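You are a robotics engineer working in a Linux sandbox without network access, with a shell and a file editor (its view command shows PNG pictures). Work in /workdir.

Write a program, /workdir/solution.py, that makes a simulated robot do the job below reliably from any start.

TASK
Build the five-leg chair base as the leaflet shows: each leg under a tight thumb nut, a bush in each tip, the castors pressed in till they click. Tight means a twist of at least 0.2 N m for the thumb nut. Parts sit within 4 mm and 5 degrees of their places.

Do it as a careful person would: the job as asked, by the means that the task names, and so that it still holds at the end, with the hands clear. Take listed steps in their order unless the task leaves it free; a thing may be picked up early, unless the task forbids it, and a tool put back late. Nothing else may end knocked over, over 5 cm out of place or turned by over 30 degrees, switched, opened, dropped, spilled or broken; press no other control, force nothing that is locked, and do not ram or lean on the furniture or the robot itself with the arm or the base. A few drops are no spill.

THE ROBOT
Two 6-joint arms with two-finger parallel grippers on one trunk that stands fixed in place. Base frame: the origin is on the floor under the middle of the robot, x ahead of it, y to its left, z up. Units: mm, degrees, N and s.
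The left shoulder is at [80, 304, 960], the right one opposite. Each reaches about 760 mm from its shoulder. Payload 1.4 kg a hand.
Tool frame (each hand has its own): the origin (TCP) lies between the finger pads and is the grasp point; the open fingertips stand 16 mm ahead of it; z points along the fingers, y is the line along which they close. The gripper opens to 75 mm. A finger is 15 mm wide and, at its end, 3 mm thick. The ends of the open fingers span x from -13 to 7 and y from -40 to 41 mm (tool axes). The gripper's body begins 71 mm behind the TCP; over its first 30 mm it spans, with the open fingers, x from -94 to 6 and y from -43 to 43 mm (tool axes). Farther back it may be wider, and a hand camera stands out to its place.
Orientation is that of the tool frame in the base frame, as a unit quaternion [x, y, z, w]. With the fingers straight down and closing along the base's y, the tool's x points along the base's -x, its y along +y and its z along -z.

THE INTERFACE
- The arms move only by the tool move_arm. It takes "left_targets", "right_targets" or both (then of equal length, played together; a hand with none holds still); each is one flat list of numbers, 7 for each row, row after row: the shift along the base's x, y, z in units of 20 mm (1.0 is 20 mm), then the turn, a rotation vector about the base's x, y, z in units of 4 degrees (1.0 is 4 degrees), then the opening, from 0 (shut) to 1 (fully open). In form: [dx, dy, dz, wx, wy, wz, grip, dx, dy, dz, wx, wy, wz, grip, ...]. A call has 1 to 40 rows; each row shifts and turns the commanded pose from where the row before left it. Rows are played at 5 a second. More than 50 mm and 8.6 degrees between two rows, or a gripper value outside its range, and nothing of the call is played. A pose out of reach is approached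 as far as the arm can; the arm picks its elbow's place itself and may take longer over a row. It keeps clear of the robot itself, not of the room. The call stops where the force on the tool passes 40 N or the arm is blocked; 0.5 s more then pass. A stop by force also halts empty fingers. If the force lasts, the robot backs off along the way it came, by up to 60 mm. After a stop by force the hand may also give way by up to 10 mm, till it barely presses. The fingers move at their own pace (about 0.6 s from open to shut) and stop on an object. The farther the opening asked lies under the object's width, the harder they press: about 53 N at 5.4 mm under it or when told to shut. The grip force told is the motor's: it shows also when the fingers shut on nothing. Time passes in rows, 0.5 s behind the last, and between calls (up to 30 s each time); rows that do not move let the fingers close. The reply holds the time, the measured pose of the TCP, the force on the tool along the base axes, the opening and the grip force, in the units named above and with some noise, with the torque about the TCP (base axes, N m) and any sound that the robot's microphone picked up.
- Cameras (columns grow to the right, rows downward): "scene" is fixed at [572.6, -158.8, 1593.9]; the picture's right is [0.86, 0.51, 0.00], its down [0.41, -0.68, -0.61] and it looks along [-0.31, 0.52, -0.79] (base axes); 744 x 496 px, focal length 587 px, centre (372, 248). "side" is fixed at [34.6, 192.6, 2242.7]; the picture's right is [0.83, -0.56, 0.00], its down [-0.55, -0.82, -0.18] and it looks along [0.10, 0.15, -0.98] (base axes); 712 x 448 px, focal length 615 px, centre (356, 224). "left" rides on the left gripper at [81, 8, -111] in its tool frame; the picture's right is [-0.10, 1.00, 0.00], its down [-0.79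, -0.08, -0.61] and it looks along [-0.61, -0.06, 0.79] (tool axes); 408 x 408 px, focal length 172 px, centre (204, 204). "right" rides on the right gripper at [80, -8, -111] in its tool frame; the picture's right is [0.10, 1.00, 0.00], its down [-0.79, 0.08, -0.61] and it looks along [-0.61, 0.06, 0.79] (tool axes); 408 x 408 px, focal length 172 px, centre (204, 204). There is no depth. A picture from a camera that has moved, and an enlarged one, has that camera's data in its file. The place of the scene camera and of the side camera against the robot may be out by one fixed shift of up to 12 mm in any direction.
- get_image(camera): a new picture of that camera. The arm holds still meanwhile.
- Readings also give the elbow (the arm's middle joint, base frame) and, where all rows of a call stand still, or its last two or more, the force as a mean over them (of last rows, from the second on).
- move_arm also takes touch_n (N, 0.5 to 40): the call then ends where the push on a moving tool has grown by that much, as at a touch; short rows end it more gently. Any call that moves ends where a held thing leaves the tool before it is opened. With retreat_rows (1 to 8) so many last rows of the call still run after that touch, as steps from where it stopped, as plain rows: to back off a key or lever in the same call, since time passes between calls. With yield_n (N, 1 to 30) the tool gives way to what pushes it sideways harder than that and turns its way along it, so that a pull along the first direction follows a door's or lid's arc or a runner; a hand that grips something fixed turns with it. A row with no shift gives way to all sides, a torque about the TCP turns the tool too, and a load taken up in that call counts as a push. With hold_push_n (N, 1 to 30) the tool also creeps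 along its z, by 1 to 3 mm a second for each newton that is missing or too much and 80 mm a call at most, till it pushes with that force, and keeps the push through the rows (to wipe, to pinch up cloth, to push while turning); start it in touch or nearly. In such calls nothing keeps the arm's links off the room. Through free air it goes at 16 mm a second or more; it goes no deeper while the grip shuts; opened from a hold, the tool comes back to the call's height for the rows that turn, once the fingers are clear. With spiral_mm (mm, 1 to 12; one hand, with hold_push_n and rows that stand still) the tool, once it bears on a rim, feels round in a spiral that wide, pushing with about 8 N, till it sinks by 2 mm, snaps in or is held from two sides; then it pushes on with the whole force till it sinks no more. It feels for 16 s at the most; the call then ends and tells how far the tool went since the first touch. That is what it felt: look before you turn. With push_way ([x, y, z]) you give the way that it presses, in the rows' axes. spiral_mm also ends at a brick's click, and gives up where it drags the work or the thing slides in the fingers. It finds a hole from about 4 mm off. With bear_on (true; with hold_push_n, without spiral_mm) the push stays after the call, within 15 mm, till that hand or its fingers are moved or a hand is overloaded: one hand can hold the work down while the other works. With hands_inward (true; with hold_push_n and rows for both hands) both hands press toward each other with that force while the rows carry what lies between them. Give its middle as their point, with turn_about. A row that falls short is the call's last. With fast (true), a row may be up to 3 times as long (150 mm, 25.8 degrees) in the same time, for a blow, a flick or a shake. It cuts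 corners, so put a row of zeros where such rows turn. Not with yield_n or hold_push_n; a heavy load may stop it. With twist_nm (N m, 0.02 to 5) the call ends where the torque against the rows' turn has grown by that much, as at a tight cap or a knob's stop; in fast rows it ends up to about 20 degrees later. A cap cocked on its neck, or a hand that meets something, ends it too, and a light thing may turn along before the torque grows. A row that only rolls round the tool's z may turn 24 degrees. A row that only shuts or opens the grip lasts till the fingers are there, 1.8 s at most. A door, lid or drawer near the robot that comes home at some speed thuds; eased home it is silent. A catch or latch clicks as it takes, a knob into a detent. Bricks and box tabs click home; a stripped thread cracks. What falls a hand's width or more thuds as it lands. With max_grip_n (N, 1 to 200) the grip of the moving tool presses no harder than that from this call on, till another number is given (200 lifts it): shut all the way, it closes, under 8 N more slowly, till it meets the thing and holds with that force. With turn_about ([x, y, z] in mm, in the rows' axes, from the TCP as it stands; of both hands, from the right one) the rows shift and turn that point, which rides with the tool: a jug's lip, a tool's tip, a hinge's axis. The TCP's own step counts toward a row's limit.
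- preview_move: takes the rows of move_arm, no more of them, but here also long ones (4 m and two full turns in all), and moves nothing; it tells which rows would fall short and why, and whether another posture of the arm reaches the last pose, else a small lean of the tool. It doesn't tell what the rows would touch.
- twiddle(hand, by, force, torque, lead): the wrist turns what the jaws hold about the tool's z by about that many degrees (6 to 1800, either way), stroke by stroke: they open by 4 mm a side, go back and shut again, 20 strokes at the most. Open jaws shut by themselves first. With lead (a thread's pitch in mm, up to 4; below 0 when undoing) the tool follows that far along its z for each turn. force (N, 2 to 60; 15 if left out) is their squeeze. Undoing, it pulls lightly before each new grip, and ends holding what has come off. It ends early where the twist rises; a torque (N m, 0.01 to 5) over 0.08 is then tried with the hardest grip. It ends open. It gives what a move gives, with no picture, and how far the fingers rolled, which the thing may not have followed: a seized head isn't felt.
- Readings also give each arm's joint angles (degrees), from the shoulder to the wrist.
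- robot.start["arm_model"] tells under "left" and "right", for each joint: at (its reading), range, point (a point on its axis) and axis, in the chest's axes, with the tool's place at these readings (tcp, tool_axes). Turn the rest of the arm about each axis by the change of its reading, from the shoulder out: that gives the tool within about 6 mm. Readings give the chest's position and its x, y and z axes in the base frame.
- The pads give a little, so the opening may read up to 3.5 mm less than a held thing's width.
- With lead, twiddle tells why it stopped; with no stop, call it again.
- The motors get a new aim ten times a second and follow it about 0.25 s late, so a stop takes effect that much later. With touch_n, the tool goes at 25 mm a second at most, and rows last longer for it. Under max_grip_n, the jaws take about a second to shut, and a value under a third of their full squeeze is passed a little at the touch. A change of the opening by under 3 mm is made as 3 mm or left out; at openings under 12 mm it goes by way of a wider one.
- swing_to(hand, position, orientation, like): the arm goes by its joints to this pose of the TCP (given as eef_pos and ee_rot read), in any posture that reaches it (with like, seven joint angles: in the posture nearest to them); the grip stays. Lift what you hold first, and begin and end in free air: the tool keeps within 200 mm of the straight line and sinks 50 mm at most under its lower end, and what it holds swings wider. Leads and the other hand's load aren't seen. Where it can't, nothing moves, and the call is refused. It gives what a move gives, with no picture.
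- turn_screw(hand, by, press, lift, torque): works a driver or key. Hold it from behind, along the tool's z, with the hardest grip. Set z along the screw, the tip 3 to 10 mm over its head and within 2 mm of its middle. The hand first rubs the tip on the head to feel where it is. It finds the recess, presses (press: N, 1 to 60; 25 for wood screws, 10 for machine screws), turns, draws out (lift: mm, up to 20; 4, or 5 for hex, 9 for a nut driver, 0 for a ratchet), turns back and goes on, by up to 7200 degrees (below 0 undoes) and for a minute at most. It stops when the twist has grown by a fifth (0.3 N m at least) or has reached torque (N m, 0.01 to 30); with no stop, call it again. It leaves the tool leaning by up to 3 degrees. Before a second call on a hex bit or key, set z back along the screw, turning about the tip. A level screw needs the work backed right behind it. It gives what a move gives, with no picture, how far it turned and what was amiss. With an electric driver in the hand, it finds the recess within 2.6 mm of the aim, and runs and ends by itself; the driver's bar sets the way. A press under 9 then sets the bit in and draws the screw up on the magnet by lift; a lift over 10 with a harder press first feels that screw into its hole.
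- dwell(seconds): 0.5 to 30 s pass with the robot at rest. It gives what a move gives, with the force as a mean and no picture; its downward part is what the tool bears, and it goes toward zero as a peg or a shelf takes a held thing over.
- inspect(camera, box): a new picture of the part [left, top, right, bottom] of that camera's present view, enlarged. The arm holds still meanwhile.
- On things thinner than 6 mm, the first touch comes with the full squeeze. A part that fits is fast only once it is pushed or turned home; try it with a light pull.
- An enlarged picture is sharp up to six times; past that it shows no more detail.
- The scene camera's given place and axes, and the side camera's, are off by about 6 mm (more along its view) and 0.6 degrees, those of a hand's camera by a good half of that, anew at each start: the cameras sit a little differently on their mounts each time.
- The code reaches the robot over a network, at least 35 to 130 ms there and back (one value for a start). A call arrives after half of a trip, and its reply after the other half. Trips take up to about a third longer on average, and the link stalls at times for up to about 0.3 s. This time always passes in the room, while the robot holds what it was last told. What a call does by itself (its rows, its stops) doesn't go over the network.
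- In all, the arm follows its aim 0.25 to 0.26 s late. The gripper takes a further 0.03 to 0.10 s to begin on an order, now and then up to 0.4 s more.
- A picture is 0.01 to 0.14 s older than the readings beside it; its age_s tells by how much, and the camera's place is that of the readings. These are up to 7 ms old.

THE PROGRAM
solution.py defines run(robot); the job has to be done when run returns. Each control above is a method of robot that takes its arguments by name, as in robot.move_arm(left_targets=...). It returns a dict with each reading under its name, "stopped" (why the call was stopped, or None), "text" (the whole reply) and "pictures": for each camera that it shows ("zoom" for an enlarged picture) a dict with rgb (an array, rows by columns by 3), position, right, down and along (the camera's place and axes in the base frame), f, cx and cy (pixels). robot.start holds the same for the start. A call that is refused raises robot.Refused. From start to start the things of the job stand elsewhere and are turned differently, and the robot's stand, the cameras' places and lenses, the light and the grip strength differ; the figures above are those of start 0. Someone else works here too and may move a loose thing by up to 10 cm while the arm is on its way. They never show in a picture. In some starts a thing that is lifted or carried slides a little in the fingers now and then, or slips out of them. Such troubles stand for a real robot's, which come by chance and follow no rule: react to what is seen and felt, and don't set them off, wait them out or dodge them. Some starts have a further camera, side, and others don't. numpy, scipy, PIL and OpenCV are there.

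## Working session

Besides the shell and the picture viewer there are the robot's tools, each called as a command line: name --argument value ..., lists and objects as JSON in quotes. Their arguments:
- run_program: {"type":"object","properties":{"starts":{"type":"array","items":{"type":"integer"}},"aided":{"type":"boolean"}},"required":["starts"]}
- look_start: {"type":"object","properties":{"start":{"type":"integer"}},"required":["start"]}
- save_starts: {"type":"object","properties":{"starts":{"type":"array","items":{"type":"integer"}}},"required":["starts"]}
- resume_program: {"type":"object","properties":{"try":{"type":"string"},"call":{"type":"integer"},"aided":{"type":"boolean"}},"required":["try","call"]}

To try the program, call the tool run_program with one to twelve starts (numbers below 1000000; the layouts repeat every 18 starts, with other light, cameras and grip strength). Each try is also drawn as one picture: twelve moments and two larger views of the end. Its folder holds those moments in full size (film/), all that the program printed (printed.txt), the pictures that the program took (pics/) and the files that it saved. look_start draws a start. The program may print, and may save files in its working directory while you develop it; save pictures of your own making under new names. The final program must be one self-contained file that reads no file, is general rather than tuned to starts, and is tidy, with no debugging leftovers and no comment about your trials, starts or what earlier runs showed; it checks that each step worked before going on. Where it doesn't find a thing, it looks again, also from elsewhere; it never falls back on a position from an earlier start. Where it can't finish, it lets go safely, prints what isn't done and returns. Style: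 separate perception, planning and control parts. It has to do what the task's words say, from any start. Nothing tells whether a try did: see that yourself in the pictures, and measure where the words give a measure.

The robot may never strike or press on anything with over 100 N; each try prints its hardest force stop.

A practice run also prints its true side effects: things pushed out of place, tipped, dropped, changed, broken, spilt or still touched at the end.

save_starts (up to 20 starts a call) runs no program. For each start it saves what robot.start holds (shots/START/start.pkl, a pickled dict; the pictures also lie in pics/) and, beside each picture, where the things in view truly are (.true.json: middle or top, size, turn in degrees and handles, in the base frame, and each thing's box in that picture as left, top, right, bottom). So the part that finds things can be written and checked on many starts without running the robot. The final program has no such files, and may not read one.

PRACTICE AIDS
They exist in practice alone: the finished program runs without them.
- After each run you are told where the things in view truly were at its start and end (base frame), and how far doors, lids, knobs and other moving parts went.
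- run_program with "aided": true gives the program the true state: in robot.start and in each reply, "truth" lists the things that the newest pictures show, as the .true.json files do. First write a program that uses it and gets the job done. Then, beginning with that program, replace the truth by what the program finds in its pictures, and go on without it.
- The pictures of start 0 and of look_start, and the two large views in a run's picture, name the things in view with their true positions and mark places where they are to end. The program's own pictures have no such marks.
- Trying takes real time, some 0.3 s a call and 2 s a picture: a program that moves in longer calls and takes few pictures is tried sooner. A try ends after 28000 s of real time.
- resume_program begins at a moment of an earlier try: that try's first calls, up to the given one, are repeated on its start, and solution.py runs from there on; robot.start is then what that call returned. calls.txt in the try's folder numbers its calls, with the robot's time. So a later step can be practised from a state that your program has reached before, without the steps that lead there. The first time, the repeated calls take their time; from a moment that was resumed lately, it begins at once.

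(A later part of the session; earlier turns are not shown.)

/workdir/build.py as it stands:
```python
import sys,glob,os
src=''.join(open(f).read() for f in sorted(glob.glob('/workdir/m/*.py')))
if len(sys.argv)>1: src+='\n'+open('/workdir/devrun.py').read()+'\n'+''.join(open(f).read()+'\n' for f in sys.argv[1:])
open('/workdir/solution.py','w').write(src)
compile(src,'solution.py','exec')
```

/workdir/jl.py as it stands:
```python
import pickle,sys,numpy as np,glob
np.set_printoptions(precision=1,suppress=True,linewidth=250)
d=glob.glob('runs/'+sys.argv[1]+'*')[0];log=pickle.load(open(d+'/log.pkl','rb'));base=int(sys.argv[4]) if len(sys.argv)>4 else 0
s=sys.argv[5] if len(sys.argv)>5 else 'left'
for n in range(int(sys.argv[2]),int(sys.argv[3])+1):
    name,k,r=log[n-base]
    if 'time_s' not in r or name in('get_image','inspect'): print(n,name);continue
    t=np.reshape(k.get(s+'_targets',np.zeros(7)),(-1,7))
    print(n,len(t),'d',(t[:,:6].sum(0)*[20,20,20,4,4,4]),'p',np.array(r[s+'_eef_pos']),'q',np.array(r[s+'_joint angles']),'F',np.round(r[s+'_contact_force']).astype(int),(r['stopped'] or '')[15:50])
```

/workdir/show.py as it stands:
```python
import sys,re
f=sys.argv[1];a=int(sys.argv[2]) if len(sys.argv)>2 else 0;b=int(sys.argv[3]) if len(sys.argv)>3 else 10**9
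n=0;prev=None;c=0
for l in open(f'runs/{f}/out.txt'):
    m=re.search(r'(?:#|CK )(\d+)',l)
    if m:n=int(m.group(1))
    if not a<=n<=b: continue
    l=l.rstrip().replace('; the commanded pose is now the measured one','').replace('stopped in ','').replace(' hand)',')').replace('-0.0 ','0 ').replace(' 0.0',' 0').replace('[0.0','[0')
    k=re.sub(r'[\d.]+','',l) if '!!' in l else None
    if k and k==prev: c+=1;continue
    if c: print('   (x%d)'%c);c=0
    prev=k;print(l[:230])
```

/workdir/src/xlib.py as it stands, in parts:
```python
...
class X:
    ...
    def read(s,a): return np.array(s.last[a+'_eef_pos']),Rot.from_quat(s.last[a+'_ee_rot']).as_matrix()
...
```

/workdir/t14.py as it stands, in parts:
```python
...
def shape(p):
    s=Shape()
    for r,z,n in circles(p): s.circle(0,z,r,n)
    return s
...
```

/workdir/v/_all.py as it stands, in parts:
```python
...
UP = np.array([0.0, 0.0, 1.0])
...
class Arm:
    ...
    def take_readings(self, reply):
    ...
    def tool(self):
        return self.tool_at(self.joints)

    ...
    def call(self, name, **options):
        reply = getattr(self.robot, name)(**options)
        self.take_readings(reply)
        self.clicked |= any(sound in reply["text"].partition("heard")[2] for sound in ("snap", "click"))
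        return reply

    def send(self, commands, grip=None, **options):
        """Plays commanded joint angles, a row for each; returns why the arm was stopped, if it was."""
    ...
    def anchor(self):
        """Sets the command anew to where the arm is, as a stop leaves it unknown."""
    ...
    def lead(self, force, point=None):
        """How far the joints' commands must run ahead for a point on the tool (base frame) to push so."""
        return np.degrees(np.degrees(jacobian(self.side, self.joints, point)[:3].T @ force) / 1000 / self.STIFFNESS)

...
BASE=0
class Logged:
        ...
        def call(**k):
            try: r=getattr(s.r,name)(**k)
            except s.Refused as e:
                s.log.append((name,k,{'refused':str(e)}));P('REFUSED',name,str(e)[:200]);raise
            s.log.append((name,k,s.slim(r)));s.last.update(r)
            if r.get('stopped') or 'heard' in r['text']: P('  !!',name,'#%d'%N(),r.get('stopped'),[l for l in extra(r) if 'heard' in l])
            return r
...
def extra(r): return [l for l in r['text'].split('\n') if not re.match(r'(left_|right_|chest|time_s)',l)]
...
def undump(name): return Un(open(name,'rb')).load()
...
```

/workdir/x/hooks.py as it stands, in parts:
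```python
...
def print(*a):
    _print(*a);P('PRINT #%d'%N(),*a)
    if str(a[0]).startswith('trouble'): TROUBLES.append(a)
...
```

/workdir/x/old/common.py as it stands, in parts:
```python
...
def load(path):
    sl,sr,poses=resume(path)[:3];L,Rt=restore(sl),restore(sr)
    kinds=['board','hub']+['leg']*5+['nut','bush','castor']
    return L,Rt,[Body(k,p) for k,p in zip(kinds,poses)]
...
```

View /workdir/start0/pics/000_scene.png

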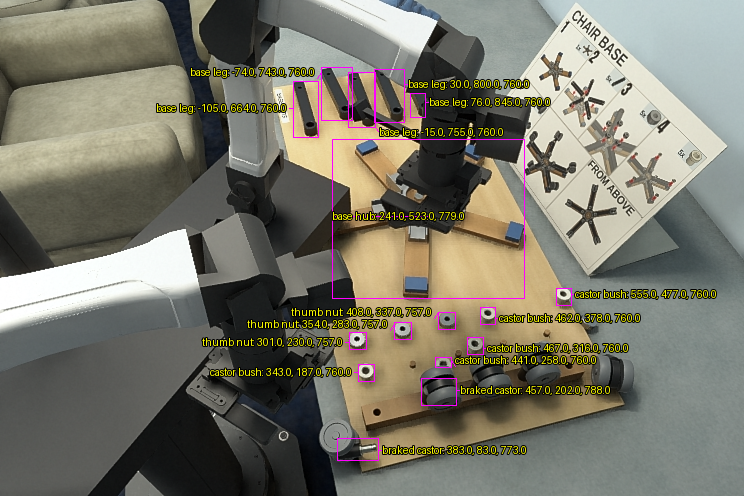

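```bash
cd /workdir; python - <<'E'
import json,glob,collections
for d in sorted(glob.glob('shots/*'))[:40]:
    names=set()
    for f in glob.glob(d+'/pics/*.true.json'):
        j=json.load(open(f))
        j=j if isinstance(j,list) else j.get('things',j)
        for t in j: names.add(t['name'])
    print(d,sorted(names))
    break
f=glob.glob('shots/0/pics/*scene*.true.json')[0];print(open(f).read()[:1500])
E
grep -n -B12 -A25 "spiral_mm" runs/011_start4/solution.py | head -90; cat runs/011_start4/printed.txt | tail -40 | cut -c1-300
```

```text
shots/0 ['base hub', 'base leg', 'braked castor', 'castor bush', 'thumb nut']
{"time_s": 0.0, "things": [{"name": "base hub", "centre": [241.0, 523.0, 779.0], "size": [394.0, 375.0, 60.0], "yaw": -45.0, "tilt": 0, "foot_top_z": [749.0, 809.0], "box": [332, 139, 524, 298]}, {"name": "base leg", "centre": [-105.0, 664.0, 760.0], "size": [168.0, 28.0, 22.0], "yaw": -45.0, "tilt": 0, "foot_top_z": [749.0, 771.0], "box": [293, 81, 318, 137]}, {"name": "castor bush", "centre": [343.0, 187.0, 760.0], "size": [24.0, 23.0, 22.0], "yaw": -45.0, "tilt": 0, "foot_top_z": [749.0, 771.0], "box": [358, 364, 374, 381]}, {"name": "base leg", "centre": [-74.0, 743.0, 760.0], "size": [168.0, 28.0, 22.0], "yaw": -40.0, "tilt": 0, "foot_top_z": [749.0, 771.0], "box": [321, 67, 352, 120]}, {"name": "castor bush", "centre": [467.0, 316.0, 760.0], "size": [24.0, 23.0, 22.0], "yaw": -121.0, "tilt": 0, "foot_top_z": [749.0, 771.0], "box": [467, 337, 483, 354]}, {"name": "base leg", "centre": [-15.0, 755.0, 760.0], "size": [168.0, 28.0, 22.0], "yaw": -45.0, "tilt": 0, "foot_top_z": [749.0, 771.0], "box": [348, 72, 375, 127]}, {"name": "castor bush", "centre": [441.0, 258.0, 760.0], "size": [24.0, 23.0, 22.0], "yaw": -156.0, "tilt": 0, "foot_top_z": [749.0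, 771.0], "box": [435, 357, 451, 367]}, {"name": "base leg", "centre": [30.0, 800.0, 760.0], "size": [168.0, 28.0, 22.0], "yaw": -45.0, "tilt": 0, "foot_top_z": [749.0, 771.0], "box": [374, 69, 404, 122]}, {"name": "castor bush", "centre": [555.0, 477.0, 760.0], "size": [24.0, 23.0, 22.0], "yaw": 115.0, "tilt": 0, "foot_top_z": 
1006-    r=lin(L,shift(z=90)@T);show(L,'lift',r)
1007-    goal=lambda:hub.pose@shift(STUD_RADIUS-LEG_HOLE,0,CHANNEL_FLOOR)
1008-    goto(L,shift(z=70)@goal()@inverse(grasp))
1009-    for h in(48,39):
1010-        T=shift(z=h)@goal()@inverse(grasp);lin(L,T,4,rest=3);show(L,'hover',None,T);leg.pose=L.tool@grasp
1011-        observe(L,B,{hub:sliding(2,1),leg:loosely(2,1.5)},[(transform(leg.pose,[LEG_HOLE,0,5]),40),(transform(leg.pose,[40,0,15]),55)],'hover');grasp=inverse(L.tool)@leg.pose
1012-        P('grasp',difference(inverse(grasp),G),'hole off',transform(leg.pose,[LEG_HOLE,0,0])-transform(goal(),[LEG_HOLE,0,0]))
1013-    checkpoint('a',(state(L),state(Rt),[b.pose for b in B],grasp))
1014-    T=shift(z=-1)@goal()@inverse(grasp);r=lin(L,T,3,touch_n=8);show(L,'down',r,T);leg.pose=L.tool@grasp
1015-    observe(L,B,{hub:sliding(2,1),leg:loosely(2,1.5)},[(transform(leg.pose,[LEG_HOLE,0,5]),40),(transform(leg.pose,[40,0,15]),55)],'down');grasp=inverse(L.tool)@leg.pose
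1016-    P('off',difference(leg.pose,goal()),transform(leg.pose,[LEG_HOLE,0,0])-transform(goal(),[LEG_HOLE,0,0]))
1017-    if leg.position[2]>goal()[2,3]+5:
1018:        r=L.play([],rest=2,hold_push_n=8,spiral_mm=5);show(L,'spiral',r,T);leg.pose=L.tool@grasp
1019-        observe(L,B,{hub:sliding(2,1),leg:loosely(2,1.5)},[(transform(leg.pose,[LEG_HOLE,0,5]),40),(transform(leg.pose,[40,0,15]),55)],'spiral');grasp=inverse(L.tool)@leg.pose
1020-        P('off',difference(leg.pose,goal()),transform(leg.pose,[LEG_HOLE,0,0])-transform(goal(),[LEG_HOLE,0,0]))
1021-    P(truth('leg'),truth('hub'))
1022-
```

```bash
cd /workdir; grep -H "press" runs/03[34]_*/out.txt | sed 's/runs.//;s/.out.txt//' | cut -c1-220; python show.py 034_start37 | grep -n -B14 -A3 "press" | head -60
```

```text
034_start36:  press [2.1 1.6 -4.1] 5/832.4 9/831.3 15/830.4 17/829.5 20/827.7 24/827.0
034_start36:  press [-2.3 -4.9 -7.4] 6/847.5 10/844.9 10/842.9 12/842.4 17/841.3
034_start37:  press [-10.4 1.4 -6.2] 6/844.4 9/844.3 13/842.9 16/842.5 18/842.3 20/841.9 25/841.4 29/840.3 28/841.1 35/837.9
034_start37:  press [-10.0 0.7 -5.7] 5/844.1 9/843.9 14/843.1 17/842.4 17/842.0 23/841.2 22/841.1 27/840.2 28/841.0 32/838.3
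034_start39:  press [-6.1 4.2 -7.8] 7/844.6 11/844.2 15/842.8 17/842.3 20/841.5 20/841.3 26/839.8 25/839.9 30/838.8 33/838.8 39/836.0
034_start39:  press [-8.9 3.3 -6.1] 7/844.0 10/843.7 15/843.0 17/841.8 19/841.4 22/840.5 24/839.9 26/839.4 28/839.4 30/837.0
034_start39:  press [-9.1 3.9 -3.5] 11/846.7 17/844.8 16/844.8 20/844.6 22/842.8 22/840.5
034_start39:  press [-3.5 1.8 1.7] 4/842.4 11/841.2 15/840.7 16/839.2 20/838.3 19/838.2 23/837.5 26/837.0 30/836.5 35/835.8 6/840.4 2/842.7
034_start39:  press [-8.0 2.8 -4.2] 8/842.7 10/842.3 14/841.8 16/840.4 18/839.9 20/839.6 22/839.4 24/838.8 26/837.6
034_start39:  press [-7.9 2.6 -3.7] 10/843.1 9/843.2 13/842.8 16/841.3 19/840.8 23/840.3 25/839.5 26/838.6
034_start42:  press [-10.1 1.0 -10.0] -2/840.2 1/838.4 1/837.5 3/836.4 3/832.7
034_start42:  press [-8.0 1.8 -5.9] 1/840.2 3/840.0 4/836.7 3/836.6
034_start42:  press [1.4 1.7 -1.6] 5/843.8 10/843.1 13/842.8 16/841.8 19/841.1 20/841.1
168-  recheck #701 True 0.95 [1.0 0.1 0.3 -0.5 0.7 0.1]
169-CK 701 t1223 cpu99
170-MOVE Pick castor [499  25 778] t47 179/0.95 c8 l t47 J5+2 J6+5 el107 op67
171-  recheck #705 True 0.98 [-1.3 1.2 0 -0.1 -0.3 0.2]
172-  lower #711 [1.1 0.2 1.1 -0.1 0.7 -0.7]
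173-  grasp w48.4/48.6 [1.8 0 0.3 0 -0.4 -0.0]
174-  held #715 0.93 [-0.7 0.5 0 -0.8 -0.6 0.2]
175-  dest 4 [283. 249. 805.] t0 l t1 J5-2 J6+17 el130
176-  held #719 0.94 [0.2 0.1 0.3 0 0.5 -0.0]
177-  held #723 0.95 [0 0 0.1 0 0.2 0.1]
178-  held #733 0.94 [0 0 0 0 0 -0.0]
179-  held #739 0.95 [-0.1 0 0 0 -0.1 -0.0]
180-  peck #743 h14.2 [0.1 0.1 -0.3 -0.3 0.1] Fz-0
181-  sink #746 h1.5 [-1.5 -0.1 -0.2 0.3 -0.0] Fz8
182:  press [-10.4 1.4 -6.2] 6/844.4 9/844.3 13/842.9 16/842.5 18/842.3 20/841.9 25/841.4 29/840.3 28/841.1 35/837.9
183-PRINT #756 trouble: the castor does not click
184-  held #761 0.95 [-0.6 -0.2 -0.2 0.2 -1.1 0.1]
185-  dest None [563. -16. 768.] t47 l t46 J5+1 J6+5 el91
--
191-  occupant #787 bush 4 0.76 home [0.3 -0.2 0.6 0.2 0.2 -0.0]
192-survey #796 1 missing [0, 0, 0, 0] weak ['castor [ 784 -344  769] t43 65/0.55']
193-CK 796 t1342 cpu110
194-MOVE Pick castor [535   1 778] t48 179/0.96 c8 l t48 J5-0 J6+3 el93 op67
195-  recheck #799 True 0.96 [0.1 0 0.1 -0.1 0 -0.2]
196-  lower #802 [-0.6 0.3 -1.0 0.4 0.4 -0.2]
197-  grasp w48.4/48.6 [-1.0 0 0 0 -0.5 -0.0]
198-  held #806 0.97 [-0.8 0.2 0.1 -0.1 0 -0.1]
199-  dest 4 [283. 249. 805.] t0 l t1 J5-2 J6+18 el131
200-  held #810 0.93 [-0.2 0 0 0 -0.2 0]
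201-  held #814 0.94 [-0.1 0 0.1 0 0 -0.0]
202-  held #822 0.94 [0 0 0 0 0 0]
203-  peck #824 h12.4 [1.0 0.2 0.2 -0.3 -0.4] Fz-1
204-  sink #827 h1.5 [-0.3 0.3 0.3 0.3 -0.4] Fz5
205:  press [-10.0 0.7 -5.7] 5/844.1 9/843.9 14/843.1 17/842.4 17/842.0 23/841.2 22/841.1 27/840.2 28/841.0 32/838.3
206-PRINT #837 trouble: the castor does not click
207-  held #842 0.93 [-0.7 0.1 -0.2 -0.2 -1.2 0.1]
208-  dest None [563. -16. 768.] t47 l t45 J5+1 J6+5 el92
```

```bash
cd /workdir; python - <<'E'
import pickle,numpy as np
np.set_printoptions(precision=1,suppress=True,linewidth=250)
for d,a,b in (('034_start37',743,757),):
    log=pickle.load(open(f'runs/{d}/log.pkl','rb'))
    for n in range(a,b+1):
        name,k,r=log[n]
        if 'left_moment' in r: print(n,name,np.array(r['left_eef_pos']),np.delete(r['left_joint angles'],2),'F',np.array(r['left_contact_force']),'M',r['left_moment'],r['left_grip_width'],r['left_finger_force'])
E
grep -H -i "press\|snap" runs/02[789]_*/out.txt runs/03[0-3]_*/out.txt | sed 's/runs.//;s/.out.txt//' | cut -c1-170 | head -50; grep -n -A32 "def _press\|def press" m_033/7*.py | head -70
```

```text
743 move_arm [262.3 232.9 857.3] [ 13.    5.3 128.8  47.8  87.7  17.6] F [ 5.7 -0.8 -0.4] M [-0.04, 0.08, -0.05] 48.4 51.5
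744 move_arm [262.7 232.9 849. ] [ 12.9   7.  129.2  46.3  87.7  17.5] F [-0.3 -0.8  1.7] M [0.01, 0.09, 0.0] 48.4 51.8
745 move_arm [260.9 232.6 844.4] [ 13.1   7.4 130.   45.2  87.6  17.5] F [0.5 0.1 8. ] M [0.07, -0.05, -0.09] 48.4 52.4
746 move_arm [261.  232.7 844.4] [ 13.    7.5 130.   45.2  87.6  17.5] F [-3.7  1.3  8.4] M [0.13, -0.08, 0.01] 48.4 52.1
747 move_arm [261.1 232.4 844.4] [ 13.1   7.4 130.   45.1  87.7  17.6] F [0.  0.6 6.2] M [0.07, -0.01, -0.06] 48.4 51.9
748 move_arm [261.1 232.3 844.3] [ 13.2   7.4 130.   45.1  87.7  17.6] F [2.4 0.6 9.4] M [0.08, 0.12, 0.0] 48.4 52.2
749 move_arm [259.6 232.2 842.9] [ 13.1   7.5 130.4  44.9  87.5  17.5] F [ 1.8 -0.3 13.1] M [0.21, 0.05, -0.04] 48.4 51.7
750 move_arm [259.5 232.6 842.5] [ 13.    7.6 130.4  44.9  87.5  17.5] F [-1.5  0.  16. ] M [0.15, -0.13, 0.05] 48.4 52.0
751 move_arm [259.1 232.6 842.3] [ 13.1   7.7 130.4  44.9  87.5  17.5] F [-1.   0.4 17.6] M [0.09, -0.01, 0.01] 48.4 52.1
752 move_arm [258.8 232.7 841.9] [ 13.1   7.8 130.5  44.8  87.5  17.5] F [ 0.   0.6 19.5] M [0.17, 0.1, 0.04] 48.4 51.6
753 move_arm [258.1 232.5 841.4] [ 13.1   7.9 130.6  44.8  87.4  17.5] F [ 0.5 -0.4 24.7] M [0.15, -0.06, 0.02] 48.4 51.7
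754 move_arm [257.4 232.7 840.3] [ 13.1   8.1 130.6  44.8  87.4  17.5] F [-0.1  0.  28.6] M [0.15, -0.17, 0.06] 48.4 52.3
755 move_arm [257.9 233.  841.1] [ 13.    7.9 130.7  44.7  87.4  17.5] F [ 0.8  0.2 28. ] M [0.16, 0.04, 0.06] 48.4 52.0
756 move_arm [254.6 233.8 837.9] [ 13.    8.5 131.   44.7  87.4  17.5] F [ 1.6 -0.2 35.1] M [0.16, -0.19, 0.08] 48.4 51.7
757 swing_to [258.7 233.  843. ] [ 12.8   7.7 130.3  45.2  87.3  17.4] F [ 0.6 -0.5  4. ] M [0.11, -0.03, 0.08] 48.4 52.1
m_033/75_skills.py:213:    def _press_home(self, arm, place, goal):
m_033/75_skills.py-214-        """Presses a castor in ever harder till it clicks."""
m_033/75_skills.py-215-        arm.clicked = False
m_033/75_skills.py-216-        for force in (6, 11, 16, 20, 24, 28, 32, 36, 40, 44):
m_033/75_skills.py-217-            arm.push(goal(-1), -force * UP, (arm.tool @ arm.hold)[:3, 3])
m_033/75_skills.py-218-            if arm.clicked:
m_033/75_skills.py-219-                return
m_033/75_skills.py-220-        raise Trouble("the castor does not click")
m_033/75_skills.py-221-
m_033/75_skills.py-222-    def _verify(self, arm, kind, place):
m_033/75_skills.py-223-        """Checks that a part that was let go sits at its seat; one that sits elsewhere counts as loose again."""
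m_033/75_skills.py-224-        scene, part = self.scene, self.scene.fitted[kind, place]
m_033/75_skills.py-225-        part.pose = scene.seat(kind, place)
m_033/75_skills.py-226-        spreads = {"leg": [1, 1, 0.1, 0.1, 0.1, 1.5], "castor": [0.5, 0.5, 3, 1, 1, 5]}.get(kind, [0.5, 0.5, 3, 0, 0, 0])
m_033/75_skills.py-227-        fit = self.shop.watch_seat(arm, kind, place, {part: np.diag(spreads)})
m_033/75_skills.py-228-        offset = difference(part.pose, scene.seat(kind, place))
m_033/75_skills.py-229-        if fit.support(part) < 0.5 or length(offset[:3]) > 3.5:
m_033/75_skills.py-230-            del scene.fitted[kind, place]
m_033/75_skills.py-231-            scene.loose += [part] if fit.support(part) >= 0.5 else []
m_033/75_skills.py-232-            raise Trouble(f"the {kind} does not sit at its place")
m_033/75_skills.py-233-        if kind != "leg":
m_033/75_skills.py-234-            part.pose = scene.seat(kind, place)
m_033/75_skills.py-235-
m_033/75_skills.py-236-    # ---- nuts
m_033/75_skills.py-237-
m_033/75_skills.py-238-    def _nut_hand(self, arm, place, height, roll):
m_033/75_skills.py-239-        """Tool poses for turning a nut whose foot is at that height over its seat."""
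m_033/75_skills.py-240-        seat = self.scene.seat("nut", place)[:3, 3]
m_033/75_skills.py-241-        return (shift(*seat + (height + NUT_GRASP) * UP) @ turn_z(heading(seat - shoulder(arm.side)) + roll)
m_033/75_skills.py-242-                @ FINGERS_DOWN @ shift(-Grasps.PAD_MIDDLE))
m_033/75_skills.py-243-
m_033/75_skills.py-244-    def _regrip(self, arm, place, height, roll, grip):
m_033/75_skills.py-245-        arm.set_grip(38, 2)
```

```bash
cd /workdir; cat > x/k1.py <<'E'
def main(R):
    global BASE
    import glob
    J=undump('/workdir/runs/034_start37/ck_701.pkl');arm=J.shop.arms['left'];arm.take_readings(R.start);arm.grip=0;arm.bias=np.array([0,-.2,-.3,.1,0,0]);arm.anchor()
    q0=arm.joints.copy();tip=arm.tool[:3,3]-40*UP
    def rep(tag,r=None): print(tag,'t%.1f'%R.last['time_s'],'dq',arm.joints-q0,'F',arm.force,'M',arm.moment,'click',arm.clicked,R.last.get('stopped'),[l for l in extra(R.last) if l][:3])
    rep('start')
    for f in (10,20,30):
        arm.send(np.array([q0+arm.bias+arm.lead(-f*UP,tip)]*3));rep('lead %d'%f)
    for f in (24,27,30):
        arm.call('move_arm',left_targets=[0,0,0,0,0,0,0]*10,hold_push_n=f,push_way=[0,0,-1]);rep('hold %d'%f)
        if arm.clicked: return
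    arm.anchor();rep('anchor')
    for f in (44,50,56,62):
        arm.send(np.array([q0+arm.bias+arm.lead(-20*UP,tip)]*3));rep('lead 20')
        arm.send(np.array([q0+arm.bias+arm.lead(-f*UP,tip)]*3));rep('lead %d'%f)
        if arm.clicked: return
E
python build.py x/k1.py
```

```text
(no output)
```

resume_program --try "034_start37" --call 746 --aided true

```text
start 37: the program ran to its end; ended at 1304 s after 18 calls; force stops 2, the hardest at 47 N; side effects: star castor wheel is still touched; picture: runs/040_start37/film.png
truly, at the start (base frame, mm): base hub middle [490.0, 200.0, 779.0], turned -90.0 degrees; base leg middle [345.0, 544.0, 760.0], turned -90.0 degrees; castor bush middle [294.0, -105.0, 760.0], turned -20.0 degrees; base leg middle [405.0, 527.0, 760.0], turned 91.0 degrees; castor bush middle [468.0, -72.0, 760.0], turned -31.0 degrees; base leg middle [473.0, 544.0, 760.0], turned -90.0 degrees; castor bush middle [357.0, -100.0, 760.0], turned -84.0 degrees; base leg middle [537.0, 544.0, 760.0], turned -90.0 degrees; castor bush middle [710.0, -40.0, 750.0], turned -120.0 degrees; base leg middle [601.0, 544.0, 760.0], turned -90.0 degrees; castor bush middle [633.0, -75.0, 760.0], turned -15.0 degrees; thumb nut middle [325.0, -50.0, 757.0], turned -90.0 degrees; braked castor middle [337.0, -162.0, 783.0], turned -85.0 degrees; thumb nut middle [413.0, -45.0, 757.0], turned -100.0 degrees; braked castor middle [416.0, -180.0, 788.0], turned 0.0 degrees; thumb nut middle [488.0, -131.0, 757.0], turned -124.0 degrees
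truly, at the end (base frame, mm): base hub middle [446.0, 239.0, 779.0], turned -88.0 degrees; base leg middle [345.0, 544.0, 760.0], turned -90.0 degrees; castor bush middle [294.0, -105.0, 760.0], turned -20.0 degrees; base leg middle [405.0, 527.0, 760.0], turned 91.0 degrees; castor bush middle [468.0, -72.0, 760.0], turned -31.0 degrees; base leg middle [339.0, 235.0, 786.0], turned -178.0 degrees; castor bush middle [357.0, -100.0, 760.0], turned -84.0 degrees; base leg middle [558.0, 173.0, 786.0], turned -34.0 degrees; castor bush middle [615.0, 134.0, 792.0], turned -121.0 degrees; base leg middle [601.0, 544.0, 760.0], turned -90.0 degrees; castor bush middle [271.0, 233.0, 792.0], turned 38.0 degrees; thumb nut middle [325.0, -50.0, 757.0], turned -90.0 degrees; braked castor middle [337.0, -162.0, 783.0], turned -85.0 degrees; thumb nut middle [413.0, -45.0, 757.0], turned -100.0 degrees; braked castor middle [416.0, -180.0, 788.0], turned 0.0 degrees; braked castor middle [492.0, -180.0, 788.0], turned 0.0 degrees
tool's z of: [140.0, -100.0]"]
lead 20 t1283.7 dq [ 0.07  0.23  0.33 -0.28 -0.08 -0.02] F [ 2.2 -0.5 15.4] M [ 0.21  0.07 -0.03] click False None ["left joints allow a turn about the tool's z of: [140.0, -100.0]"]
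lead 30 t1284.9 dq [-0.02  0.35  0.63 -0.61 -0.19 -0.01] F [ 1.1 -0.1 23.4] M [0.19 0.12 0.02] click False None ["left joints allow a turn about the tool's z of: [140.0, -100.0]"]
hold 24 t1287.4 dq [-0.05  0.35  0.7  -0.65 -0.25 -0.02] F [ 1.4  0.5 24.3] M [ 0.14 -0.04  0.05] click False None ["left joints allow a turn about the tool's z of: [140.0, -100.0]"]
hold 27 t1290.0 dq [ 0.07  0.55  0.69 -0.63 -0.28 -0.02] F [ 0.1  0.3 27.3] M [ 0.17 -0.12  0.03] click False None ["left joints allow a turn about the tool's z of: [140.0, -100.0]"]
hold 30 t1292.5 dq [ 0.11  1.    0.89 -0.6  -0.31 -0.01] F [-1.2  1.1 31.6] M [ 0.18 -0.22  0.01] click False None ["left joints allow a turn about the tool's z of: [140.0, -100.0]"]
anchor t1293.3 dq [-0.02  0.29  0.36 -0.22 -0.38 -0.01] F [ 1.7 -0.1  6.1] M [ 0.08 -0.03  0.01] click False None []
lead 20 t1294.5 dq [ 0.08  0.32  0.36 -0.34 -0.19 -0.01] F [ 1.5  0.5 15. ] M [0.12 0.09 0.01] click False None ["left joints allow a turn about the tool's z of: [140.0, -100.0]"]
lead 44 t1295.7 dq [ 0.07  1.03  1.02 -0.61 -0.26 -0.02] F [ 1.5  1.1 34.8] M [ 0.15 -0.21  0.05] click False None ["left joints allow a turn about the tool's z of: [140.0, -100.0]"]
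lead 20 t1296.8 dq [ 0.07  0.32  0.59 -0.39 -0.29  0.01] F [-0.2  1.  14.8] M [ 0.01 -0.02  0.  ] click False None ["left joints allow a turn about the tool's z of: [140.0, -100.0]"]
lead 50 t1298.0 dq [ 0.01  1.06  1.05 -0.59 -0.31 -0.  ] F [ 3.1  0.1 38.7] M [ 0.22 -0.06  0.01] click False None ["left joints allow a turn about the tool's z of: [130.0, -100.0]"]
lead 20 t1299.1 dq [-0.05  0.43  0.58 -0.44 -0.37  0.  ] F [-0.2 -0.1 15.6] M [0.11 0.12 0.01] click False None ["left joints allow a turn about the tool's z of: [140.0, -100.0]"]
lead 56 t1301.0 dq [-0.05  0.57 -0.07  0.18 -0.35  0.  ] F [-0.2  0.1  1.1] M [-0.02 -0.02  0.  ] click False None ['stops so far: 1, the hardest at 44 N']
lead 20 t1302.2 dq [ 0.01  0.78 -0.02 -0.1  -0.28 -0.  ] F [ 0.2  0.9 14.2] M [0.09 0.09 0.06] click False None ["left joints allow a turn about the tool's z of: [140.0, -100.0]", 'stops so far: 1, the hardest at 44 N']
lead 62 t1304.0 dq [-0.11  0.88 -0.11 -0.38 -0.21  0.1 ] F [-1.3  0.  -0.1] M [ 0.32 -0.02 -0.07] click True None ['stops so far: 2, the hardest at 47 N']
```

```bash
cd /workdir; python show.py 034_start42 | grep -n -B16 -A12 "press" | head -120; ls runs/034_start42/ | tail -5
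```

```text
173-  occupant #800 castor 3 0.15 NOT [0 -0.1 20.1 -0.6 0.4 -34.9]
174-  occupant #803 bush 3 0.83 home [0.3 -0.1 0.2 0.2 0.3 -0.0]
175-survey #812 1 missing [0, 0, 0, 0] weak []
176-CK 812 t1397 cpu124
177-MOVE Pick castor [351  46 775] t47 170/0.83 c8 l t47 J5+13 J6+14 el144 op67
178-  recheck #815 True 0.85 [-0.5 -0.5 0.1 -0.6 -0.8 -0.5]
179-  lower #819 [1.8 0.7 1.1 0.1 -0.1 0.7]
180-  grasp w48.5/48.6 [1.2 0 -0.4 0 0 -0.0]
181-  held #823 0.85 [-1.5 -0.2 0.1 0.4 -1.7 -0.0]
182-  dest 3 [294. 257. 803.] t0 l t2 J5-2 J6+9 el130
183-  held #827 0.88 [-0.4 0.5 0.1 -0.4 -0.5 -0.3]
184-  held #831 0.84 [1.5 0.5 0.9 -0.5 2.7 -0.1]
185-  held #840 0.84 [0.7 0.1 0.4 -0.1 1.6 0]
186-  held #847 0.75 [0.7 0.7 -0.4 -0.4 0.9 -0.7]
187-  peck #853 h13.8 [1.3 -0.5 0.1 -0.4 -0.2] Fz-1
188-  sink #856 h-2.6 [2.4 -1.0 0.1 0 -0.2] Fz4
189:  press [-10.1 1.0 -10.0] -2/840.2 1/838.4 1/837.5 3/836.4 3/832.7
190-PRINT #861 trouble: the castor does not click
191-  held #866 0.89 [-1.1 -1.0 0.4 0.7 -1.6 0.7]
192-  dest None [544.  46. 767.] t47 l t49 J5-4 J6-3 el115
193-  held #869 0.79 [0.2 -0.6 0.6 0.5 0.9 0.3]
194-  lower #875 [-1.1 -0.1 0.2 -0.1 0.6 -0.4]
195-  recheck #880 True 0.96 [20.7 -14.4 0.9 0.8 0.6 -0.2]
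196-  occupant #883 castor 3 0.24 NOT [0.1 0.1 6.7 -0.4 0.4 12.3]
197-  occupant #886 castor 3 0.22 NOT [0.2 -0.2 21.3 0 0.9 -88.4]
198-  occupant #889 bush 3 0.83 home [-0.5 0.1 -0.1 0.3 -0.5 0]
199-survey #898 1 missing [0, 0, 0, 0] weak []
200-CK 898 t1507 cpu136
201-MOVE Pick castor [534  48 777] t46 178/0.96 c8 l t46 J5-4 J6-2 el105 op67
--
206-  dest 3 [294. 257. 803.] t0 l t1 J5-2 J6+9 el131
207-  held #912 0.92 [0.2 0 0.4 -0.1 0.6 0]
208-  held #916 0.93 [-0.1 0 -0.1 -0.1 -0.1 0]
209-  held #924 0.93 [-0.1 0 -0.1 0 -0.2 -0.0]
210-  held #930 0.93 [0.2 0 0.3 0 0.6 -0.0]
211-  peck #935 h14.8 [-10.5 1.1 -0.1 2.1 0.1] Fz4
212-  held #939 0.83 [-0.5 0.7 -0.5 -0.6 -1.1 -0.5]
213-  held #946 0.88 [-0.3 -0.2 -0.1 0.2 -0.8 0]
214-  held #950 0.87 [-0.5 -0.1 -0.3 0 -0.8 0.2]
215-  peck #954 h15.8 [-2.6 0.7 0.1 1.0 -0.0] Fz2
216-  held #958 0.86 [-0.4 0.2 -0.1 -0.2 -0.6 -0.2]
217-  held #962 0.86 [1.6 0.1 1.1 -0.1 3.1 0]
218-  held #971 0.83 [-1.1 0 -0.9 0.1 -2.1 0]
219-  held #978 0.81 [1.6 0.4 1.0 -0.3 3.1 -0.4]
220-  peck #984 h10.5 [-2.9 0.6 0 0.3 0] Fz2
221-  sink #986 h-1.6 [-4.8 0.8 -0.1 0.3 0] Fz2
222:  press [-8.0 1.8 -5.9] 1/840.2 3/840.0 4/836.7 3/836.6
223-PRINT #990 trouble: the castor does not click
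224-  held #995 0.86 [-0.1 -0.6 0.3 0.5 0.1 0.4]
225-  dest None [544.  46. 767.] t47 l t48 J5-4 J6-3 el115
226-  held #998 0.80 [15.8 -0.3 1.3 0.2 18.7 0.3]
227-PRINT #1010 trouble: the hand met something on its way down
228-  held #1015 0.83 [0.1 -0.1 0.1 0.2 0.1 0]
229-  dest None [381. 194. 767.] t47 l t67 J5+64 J6+103 el126
230-  held #1018 0.79 [0.8 0 -1.0 0 -3.4 0]
231-  lower #1020 [-0.8 -0.2 -0.2 -0.1 0.1 -0.2]
232-  recheck #1025 True 0.92 [23.3 24.4 1.7 0.2 0 0.1]
233-  occupant #1028 castor 3 0.23 NOT [0.2 0 9.4 -0.2 0.3 11.8]
234-  occupant #1031 castor 3 0.17 NOT [-0.2 0.2 13.4 0.1 -0.4 -141.5]
235-  occupant #1034 bush 3 0.81 home [-0.5 0.1 -0.1 0.3 -0.4 0]
236-survey #1043 1 missing [0, 0, 0, 0] weak []
237-CK 1043 t1684 cpu157
238-MOVE Pick castor [381 195 776] t47 159/0.89 c9 l t37 J5+33 J6+70 el130 op67
239-  recheck #1046 True 0.94 [-0.5 -0.2 0.5 0.5 -0.3 0.2]
240-  lower #1050 [0.8 0.4 1.0 -0.2 0.1 0.1]
241-  grasp w48.5/48.6 [0.8 0 0 0 -0.2 -0.0]
242-  held #1054 0.98 [-0.8 0.1 -0.2 0.2 -0.5 -0.4]
243-  dest 3 [294. 257. 803.] t0 l t11 J5-4 J6+8 el122
244-  held #1058 0.91 [0.2 -0.1 0.1 0 0.1 0.1]
245-  held #1062 0.93 [-0.1 0 0 0 -0.3 0]
246-  held #1069 0.92 [-0.3 0.3 -0.1 -0.4 -0.5 -0.0]
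247-  peck #1072 h12.0 [1.3 0.6 0.2 -0.2 0] Fz-2
248-  sink #1075 h1.6 [0.8 1.5 0.4 0.1 0.1] Fz6
249-  !! move_arm #1081 None ['heard: snap']
250:  press [1.4 1.7 -1.6] 5/843.8 10/843.1 13/842.8 16/841.8 19/841.1 20/841.1
251-  occupant #1086 castor 3 0.90 home [-0.1 0.5 2.1 0.1 -0.4 0.1]
252-CK 1086 t1737 cpu161
253-MOVE Pick castor [738 -79 769] t45 124/0.79 c58 r t53 J5-18 J6-29 el46 op68
254-  recheck #1090 True 0.74 [1.5 -1.8 0.6 -0.1 -1.5 2.8]
255-  lower #1093 [0.9 0.1 -0.8 -0.2 0 -0.2]
256-  grasp w49.6/50.0 [-1.6 0 0.3 0 -3.3 -0.0]
257-  held #1097 0.77 [-13.5 -11.6 -5.5 13.1 -3.5 -29.7]
258-  dest None [506. -18. 767.] t47 r t58 J5+55 J6+58 el60
259-  held #1100 0.85 [0.2 0.1 0.3 -0.5 0.3 -0.2]
260-  lower #1103 [1.2 -1.0 0.7 0.5 0.5 -0.1]
261-  recheck #1108 True 0.82 [1.9 1.7 0.5 0 0.4 -1.2]
262-CK 1108 t1776 cpu166
out.txt
pics
printed.txt
solution.py
truth.pkl
```

```bash
cd /workdir; python jl.py 034_start42 847 864; python jl.py 034_start42 930 938; cat mont.py | head -20; python - <<'E'
import cv2,numpy as np
ims=[cv2.imread(f'runs/034_start42/o{n:04d}_held.jpg') for n in (847,930,978)]
w=max(i.shape[1] for i in ims)
cv2.imwrite('v/a.jpg',np.vstack([np.pad(i,((0,0),(0,w-i.shape[1]),(0,0))) for i in ims]))
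E
```

```text
847 inspect
848 4 d [ 1.  -0.4  6.  -0.3 -2.1 -0.1] p [272.3 251.1 869.3] q [  9.4   1.5   0.  128.9  47.6  87.5   8.7] F [ 2  0 -3] 
849 3 d [-0.5  0.1 -3.2  0.1  0.8  0. ] p [272.9 251.7 867.9] q [  9.1   1.5   0.  129.3  46.9  87.5   8.2] F [ 2  0 -3] 
850 3 d [ 0.6  0.6 -1.4 -0.1 -0.3 -0.3] p [270.4 252.5 865.4] q [  9.    1.5   0.  129.9  46.5  87.3   8.2] F [-1  0 -3] 
851 3 d [-2.5  0.8 -2.5 -0.1  0.3  0.1] p [270.5 252.1 865.4] q [  9.    1.5   0.  129.9  46.5  87.2   8.2] F [ 2  0 -1] 
852 5 d [ -4.9   0.4 -10.1   0.3   2.9  -0. ] p [267.1 252.4 858.8] q [  9.1   3.5   0.  129.9  46.5  87.2   8.2] F [-4  2  1] 
853 3 d [ 2.2 -0.1 -0.1 -0.7 -4.5  0.1] p [269.7 252.1 855.9] q [  9.    1.3   0.  132.5  43.   87.2   8.2] F [ 6 -1 -1] 
854 3 d [ -0.9  -0.  -12.3   0.4   2.3   0. ] p [270.6 251.9 849. ] q [  9.1   3.1   0.  132.5  41.9  87.2   8.2] F [1 0 2] 
855 3 d [-2.1  0.3 -4.4 -0.1 -0.6 -0. ] p [265.8 252.4 844.3] q [  9.    3.1   0.  133.9  40.9  87.1   8.2] F [2 0 2] 
856 3 d [ 2.4 -0.4 -5.4  0.1  0.5 -0. ] p [270.8 251.7 839. ] q [  9.    4.3   0.  133.9  39.1  87.1   8.2] F [-2  0  4] 
857 3 d [-3.2  0.8  7.4  0.  -0.5 -0. ] p [269.9 251.4 840.2] q [  9.    4.    0.  133.9  39.4  87.1   8.2] F [ 5  0 -2] 
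858 3 d [-5.4  1.4 -4.9  0.4  1.2 -0. ] p [266.5 252.1 838.4] q [  9.1   4.    0.  134.4  39.4  87.2   8.2] F [5 0 1] 
859 3 d [ 0.9  0.3 -2.5  0.2  0.2 -0. ] p [265.2 252.9 837.5] q [  9.    4.1   0.  134.7  39.3  87.2   8.2] F [ 0 -1  1] 
860 3 d [-3.1  0.9 -3.7  0.2  0.7 -0. ] p [264.1 252.9 836.4] q [  9.    4.4   0.  134.7  39.3  87.2   8.2] F [1 1 3] 
861 3 d [-2.6  0.8 -3.7  0.2  0.6 -0. ] p [260.6 253.1 832.7] q [  9.1   4.8   0.  135.4  38.8  87.2   8.2] F [0 2 3] 
862 1 d [0. 0. 0. 0. 0. 0.] p [260.8 253.  833. ] q [  9.    4.7   0.  135.4  38.8  87.1   8.2] F [ 3  0 -2] 
863 3 d [ 0.2 -0.1  0.3 -0.1 -0.1  0.1] p [260.7 253.  833.1] q [  9.1   4.7   0.  135.4  38.9  87.1   8.2] F [ 2  0 -2] 
864 6 d [ 3.7 -0.4 37.4 -0.2 -1.4 -0.1] p [261.3 253.3 865.3] q [  8.9   0.    0.  131.7  46.7  87.1   8.2] F [ 0  0 -4] 
930 inspect
931 3 d [-0.3  0.4  0.   0.1  0.1  0. ] p [269.4 252.3 866.4] q [  9.2   3.1   0.  128.3  48.5  87.8   9.3] F [ 1  0 -1] 
932 6 d [ -5.2   0.1 -11.7   0.3   3.3  -0. ] p [262.1 252.8 859.7] q [  9.3   5.3   0.  128.4  49.4  87.6   9.3] F [-4  2  3] 
933 3 d [ 2.9 -0.2  1.2 -0.6 -4.3  0.1] p [259.9 252.8 858.2] q [  9.3   3.6   0.  130.3  47.7  87.5   9.3] F [ 5 -1  1] 
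934 3 d [-0.1  1.7 -8.3  0.9  1.8  0. ] p [258.2 253.5 856.7] q [  9.2   4.2   0.  130.3  47.8  87.5   9.3] F [-2  0  6] 
935 3 d [ 2.6 -0.4  3.2 -0.2 -1.3 -0. ] p [258.2 253.8 856.8] q [  9.1   4.1   0.  130.3  47.8  87.5   9.3] F [2 0 4] 
936 8 d [-3.7 -1.7 20.  -1.3 -1.6  0. ] p [263.7 252.6 868.7] q [  9.1   0.5   0.  130.3  48.   87.4   9.3] F [ 4 -1 -2] 
937 get_image
938 inspect
import sys
from PIL import Image
def mont(files,out,cols=3,scale=1):
    I=[Image.open(f).convert('RGB') if isinstance(f,str) else Image.fromarray(f) for f in files]
    I=[i.resize((int(i.width*scale),int(i.height*scale)),Image.LANCZOS) if scale!=1 else i for i in I]
    w=max(i.width for i in I);h=max(i.height for i in I);rows=(len(I)+cols-1)//cols
    W=Image.new('RGB',(w*min(cols,len(I)),h*rows))
    for k,i in enumerate(I): W.paste(i,((k%cols)*w,(k//cols)*h))
    W.save(out)
if __name__=='__main__':
    mont(sys.argv[4:],sys.argv[1],int(sys.argv[2]),float(sys.argv[3]))
```

View /workdir/v/a.jpg

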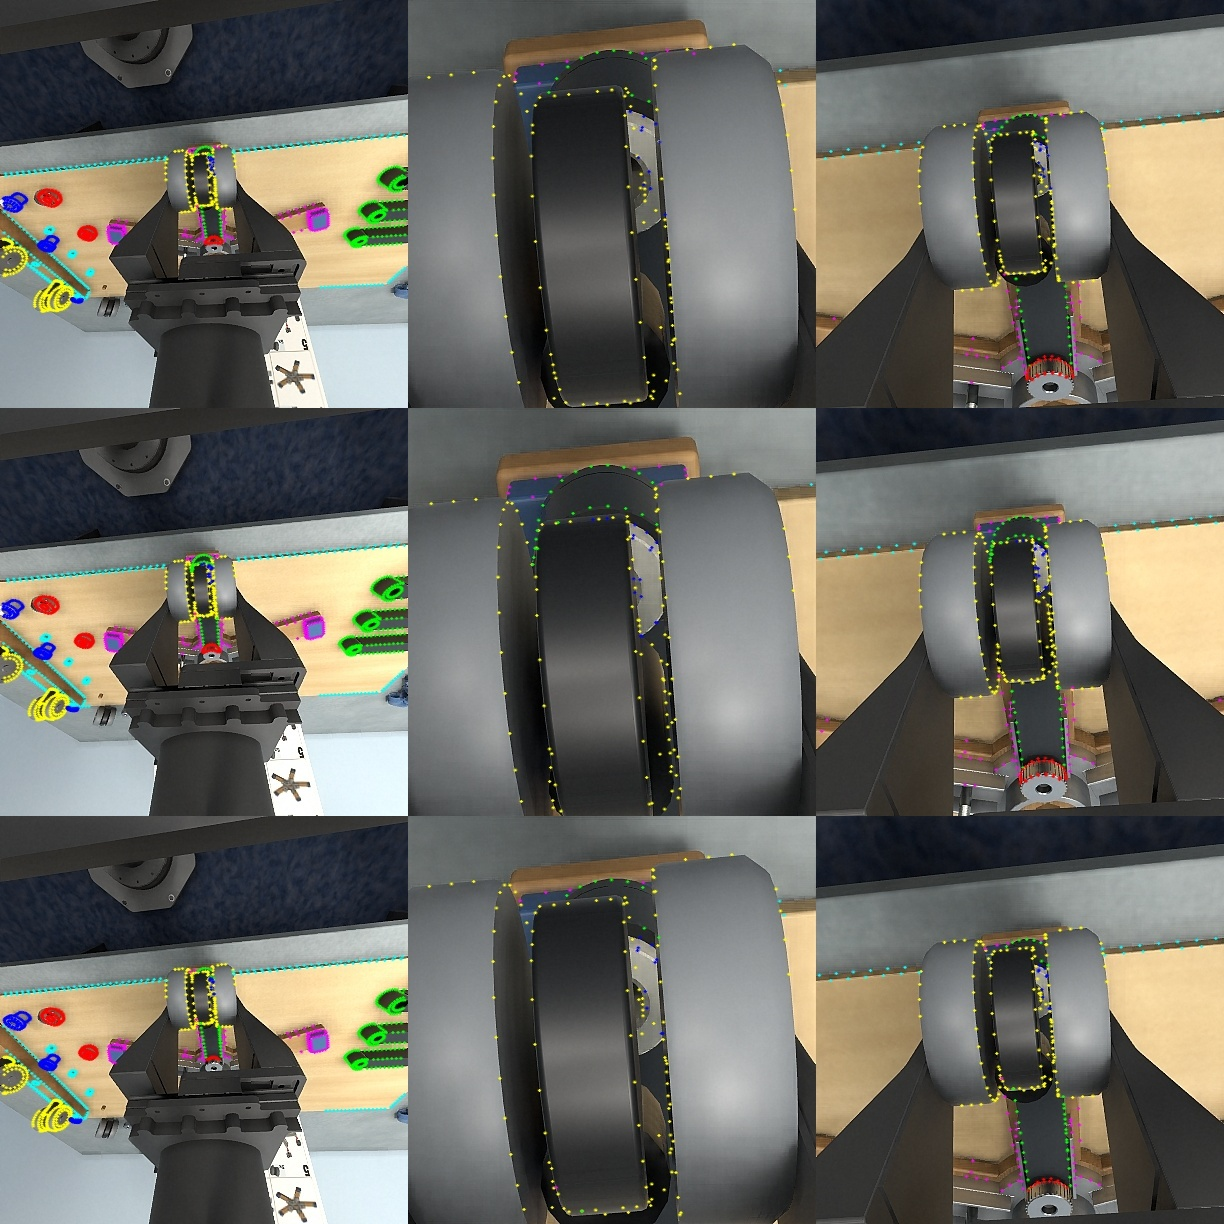

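```bash
cd /workdir; python - <<'E'
import glob,re
for d in sorted(glob.glob('runs/034_*')):
    kind=None;out=[]
    for l in open(d+'/out.txt'):
        m=re.match(r'MOVE Pick (\w+)',l)
        if m: kind=m.group(1)
        if kind=='nut':
            m=re.match(r'\s+peck #\d+ h(\S+) \[(\S+) (\S+)',l)
            if m: out.append('%s(%.1f)'%(m.group(1),(float(m.group(2))**2+float(m.group(3))**2)**.5))
            if 'caught' in l: out.append('c'+l.split()[-1][0])
            if 'strokes' in l: out.append('S%d'%(len(l.split())-1))
            if 'occupant' in l and ' nut ' in l: out.append(l.split()[5]+' |')
    print(d[-7:],*out)
E
python - <<'E'
import re
s=open('/workdir/x/j4.py').read();print(s[:2500])
E
```

```text
start36 11.8(0.9) 11.5(2.2) 8.2(0.2) S12 home | 7.1(0.7) S12 home |
start37 7.6(0.5) S12 home | 7.4(0.5) S12 home |
start39 6.5(1.1) S13 home | 7.7(0.9) S12 home |
start40 7.4(0.9) S13 home |
start42 8.1(0.5) S12 home | 8.5(1.7) S16 home |
start49 7.0(0.8) S12 home | 7.3(0.2) S13 home |
start51 8.5(0.4) S12 home | 7.7(0.5) S14 home |
start52 6.7(0.8) S13 home | 7.3(0.8) S14 home |
def main(R):
    W=Workshop(R);arm=W.arms['left'];arm.anchor();out=[];LAG=arm.LAG
    bias=np.array([0,-.2,-.3,.1,0,0])
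    for reach,swing,z,tilt in ((270,-10,900,0),(400,-25,890,5),(470,-15,885,3),(560,-20,900,30)):
        q0=backward('left',hand_pose('left',reach,swing,z,tilt=tilt))
        arm.send(np.array(list(joint_line(arm.joints,q0))+[q0]*2),25)
        J=jacobian('left',q0)
        def way(a,b,c,f):
            d=np.array([a,b,c,0,0,f]);d[3:5]=-np.linalg.solve(J[:2,3:5],J[:2]@d);return d
        def rec(tag): out.append((reach,tag,arm.joints.copy(),q0,forward('left',arm.joints)[:3,3]))
        for tag,d,n in (('a2',way(.6,1.5,1.5,1.2),2),('a4',way(.6,1.5,1.5,1.2),4),('a8',way(.6,1.5,1.5,1.2),8),('b4',way(1.2,2.5,2.5,1.2),4)):
            s=np.sign(d)
            for k in range(7):
                far=q0+bias-d
                arm.send(np.array([far-s*LAG]*2+[far+s*LAG+d*i/n for i in range(0,n+1)]+[q0+bias+s*LAG]*2));rec(tag)
        for k in range(7):
            arm.send(np.array([far-s*LAG]*2+[far+s*LAG+d*i/4 for i in range(0,5)]+[q0+bias+s*LAG]*2));rec('pre')
            arm.send(np.array([arm.joints+bias]*3));rec('ease')
            e=np.eye(6)[1];q=arm.joints+bias
            arm.send(np.array([q+e*x for x in (1,1.8,2.3,2.3,2.3)]));rec('dip')
            q=arm.joints+bias
            arm.send(np.array([q-e*x for x in (1,1.8,2.3,2.3,2.3)]));rec('up')
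        q=arm.joints+bias;m=np.array([0,0,0,1,1,0.])
        for tag,path in (('w',(-2.5,-2.5,-.7,.2,.6,.6,.6)),('wslow',(-1,-1.8,-1.8,-.5,-.1,.3,.6,.6,.6))):
            for k in range(7): arm.send(np.array([q+m*x for x in path]));rec(tag)
    pickle.dump(out,open('j4.pkl','wb'))
```

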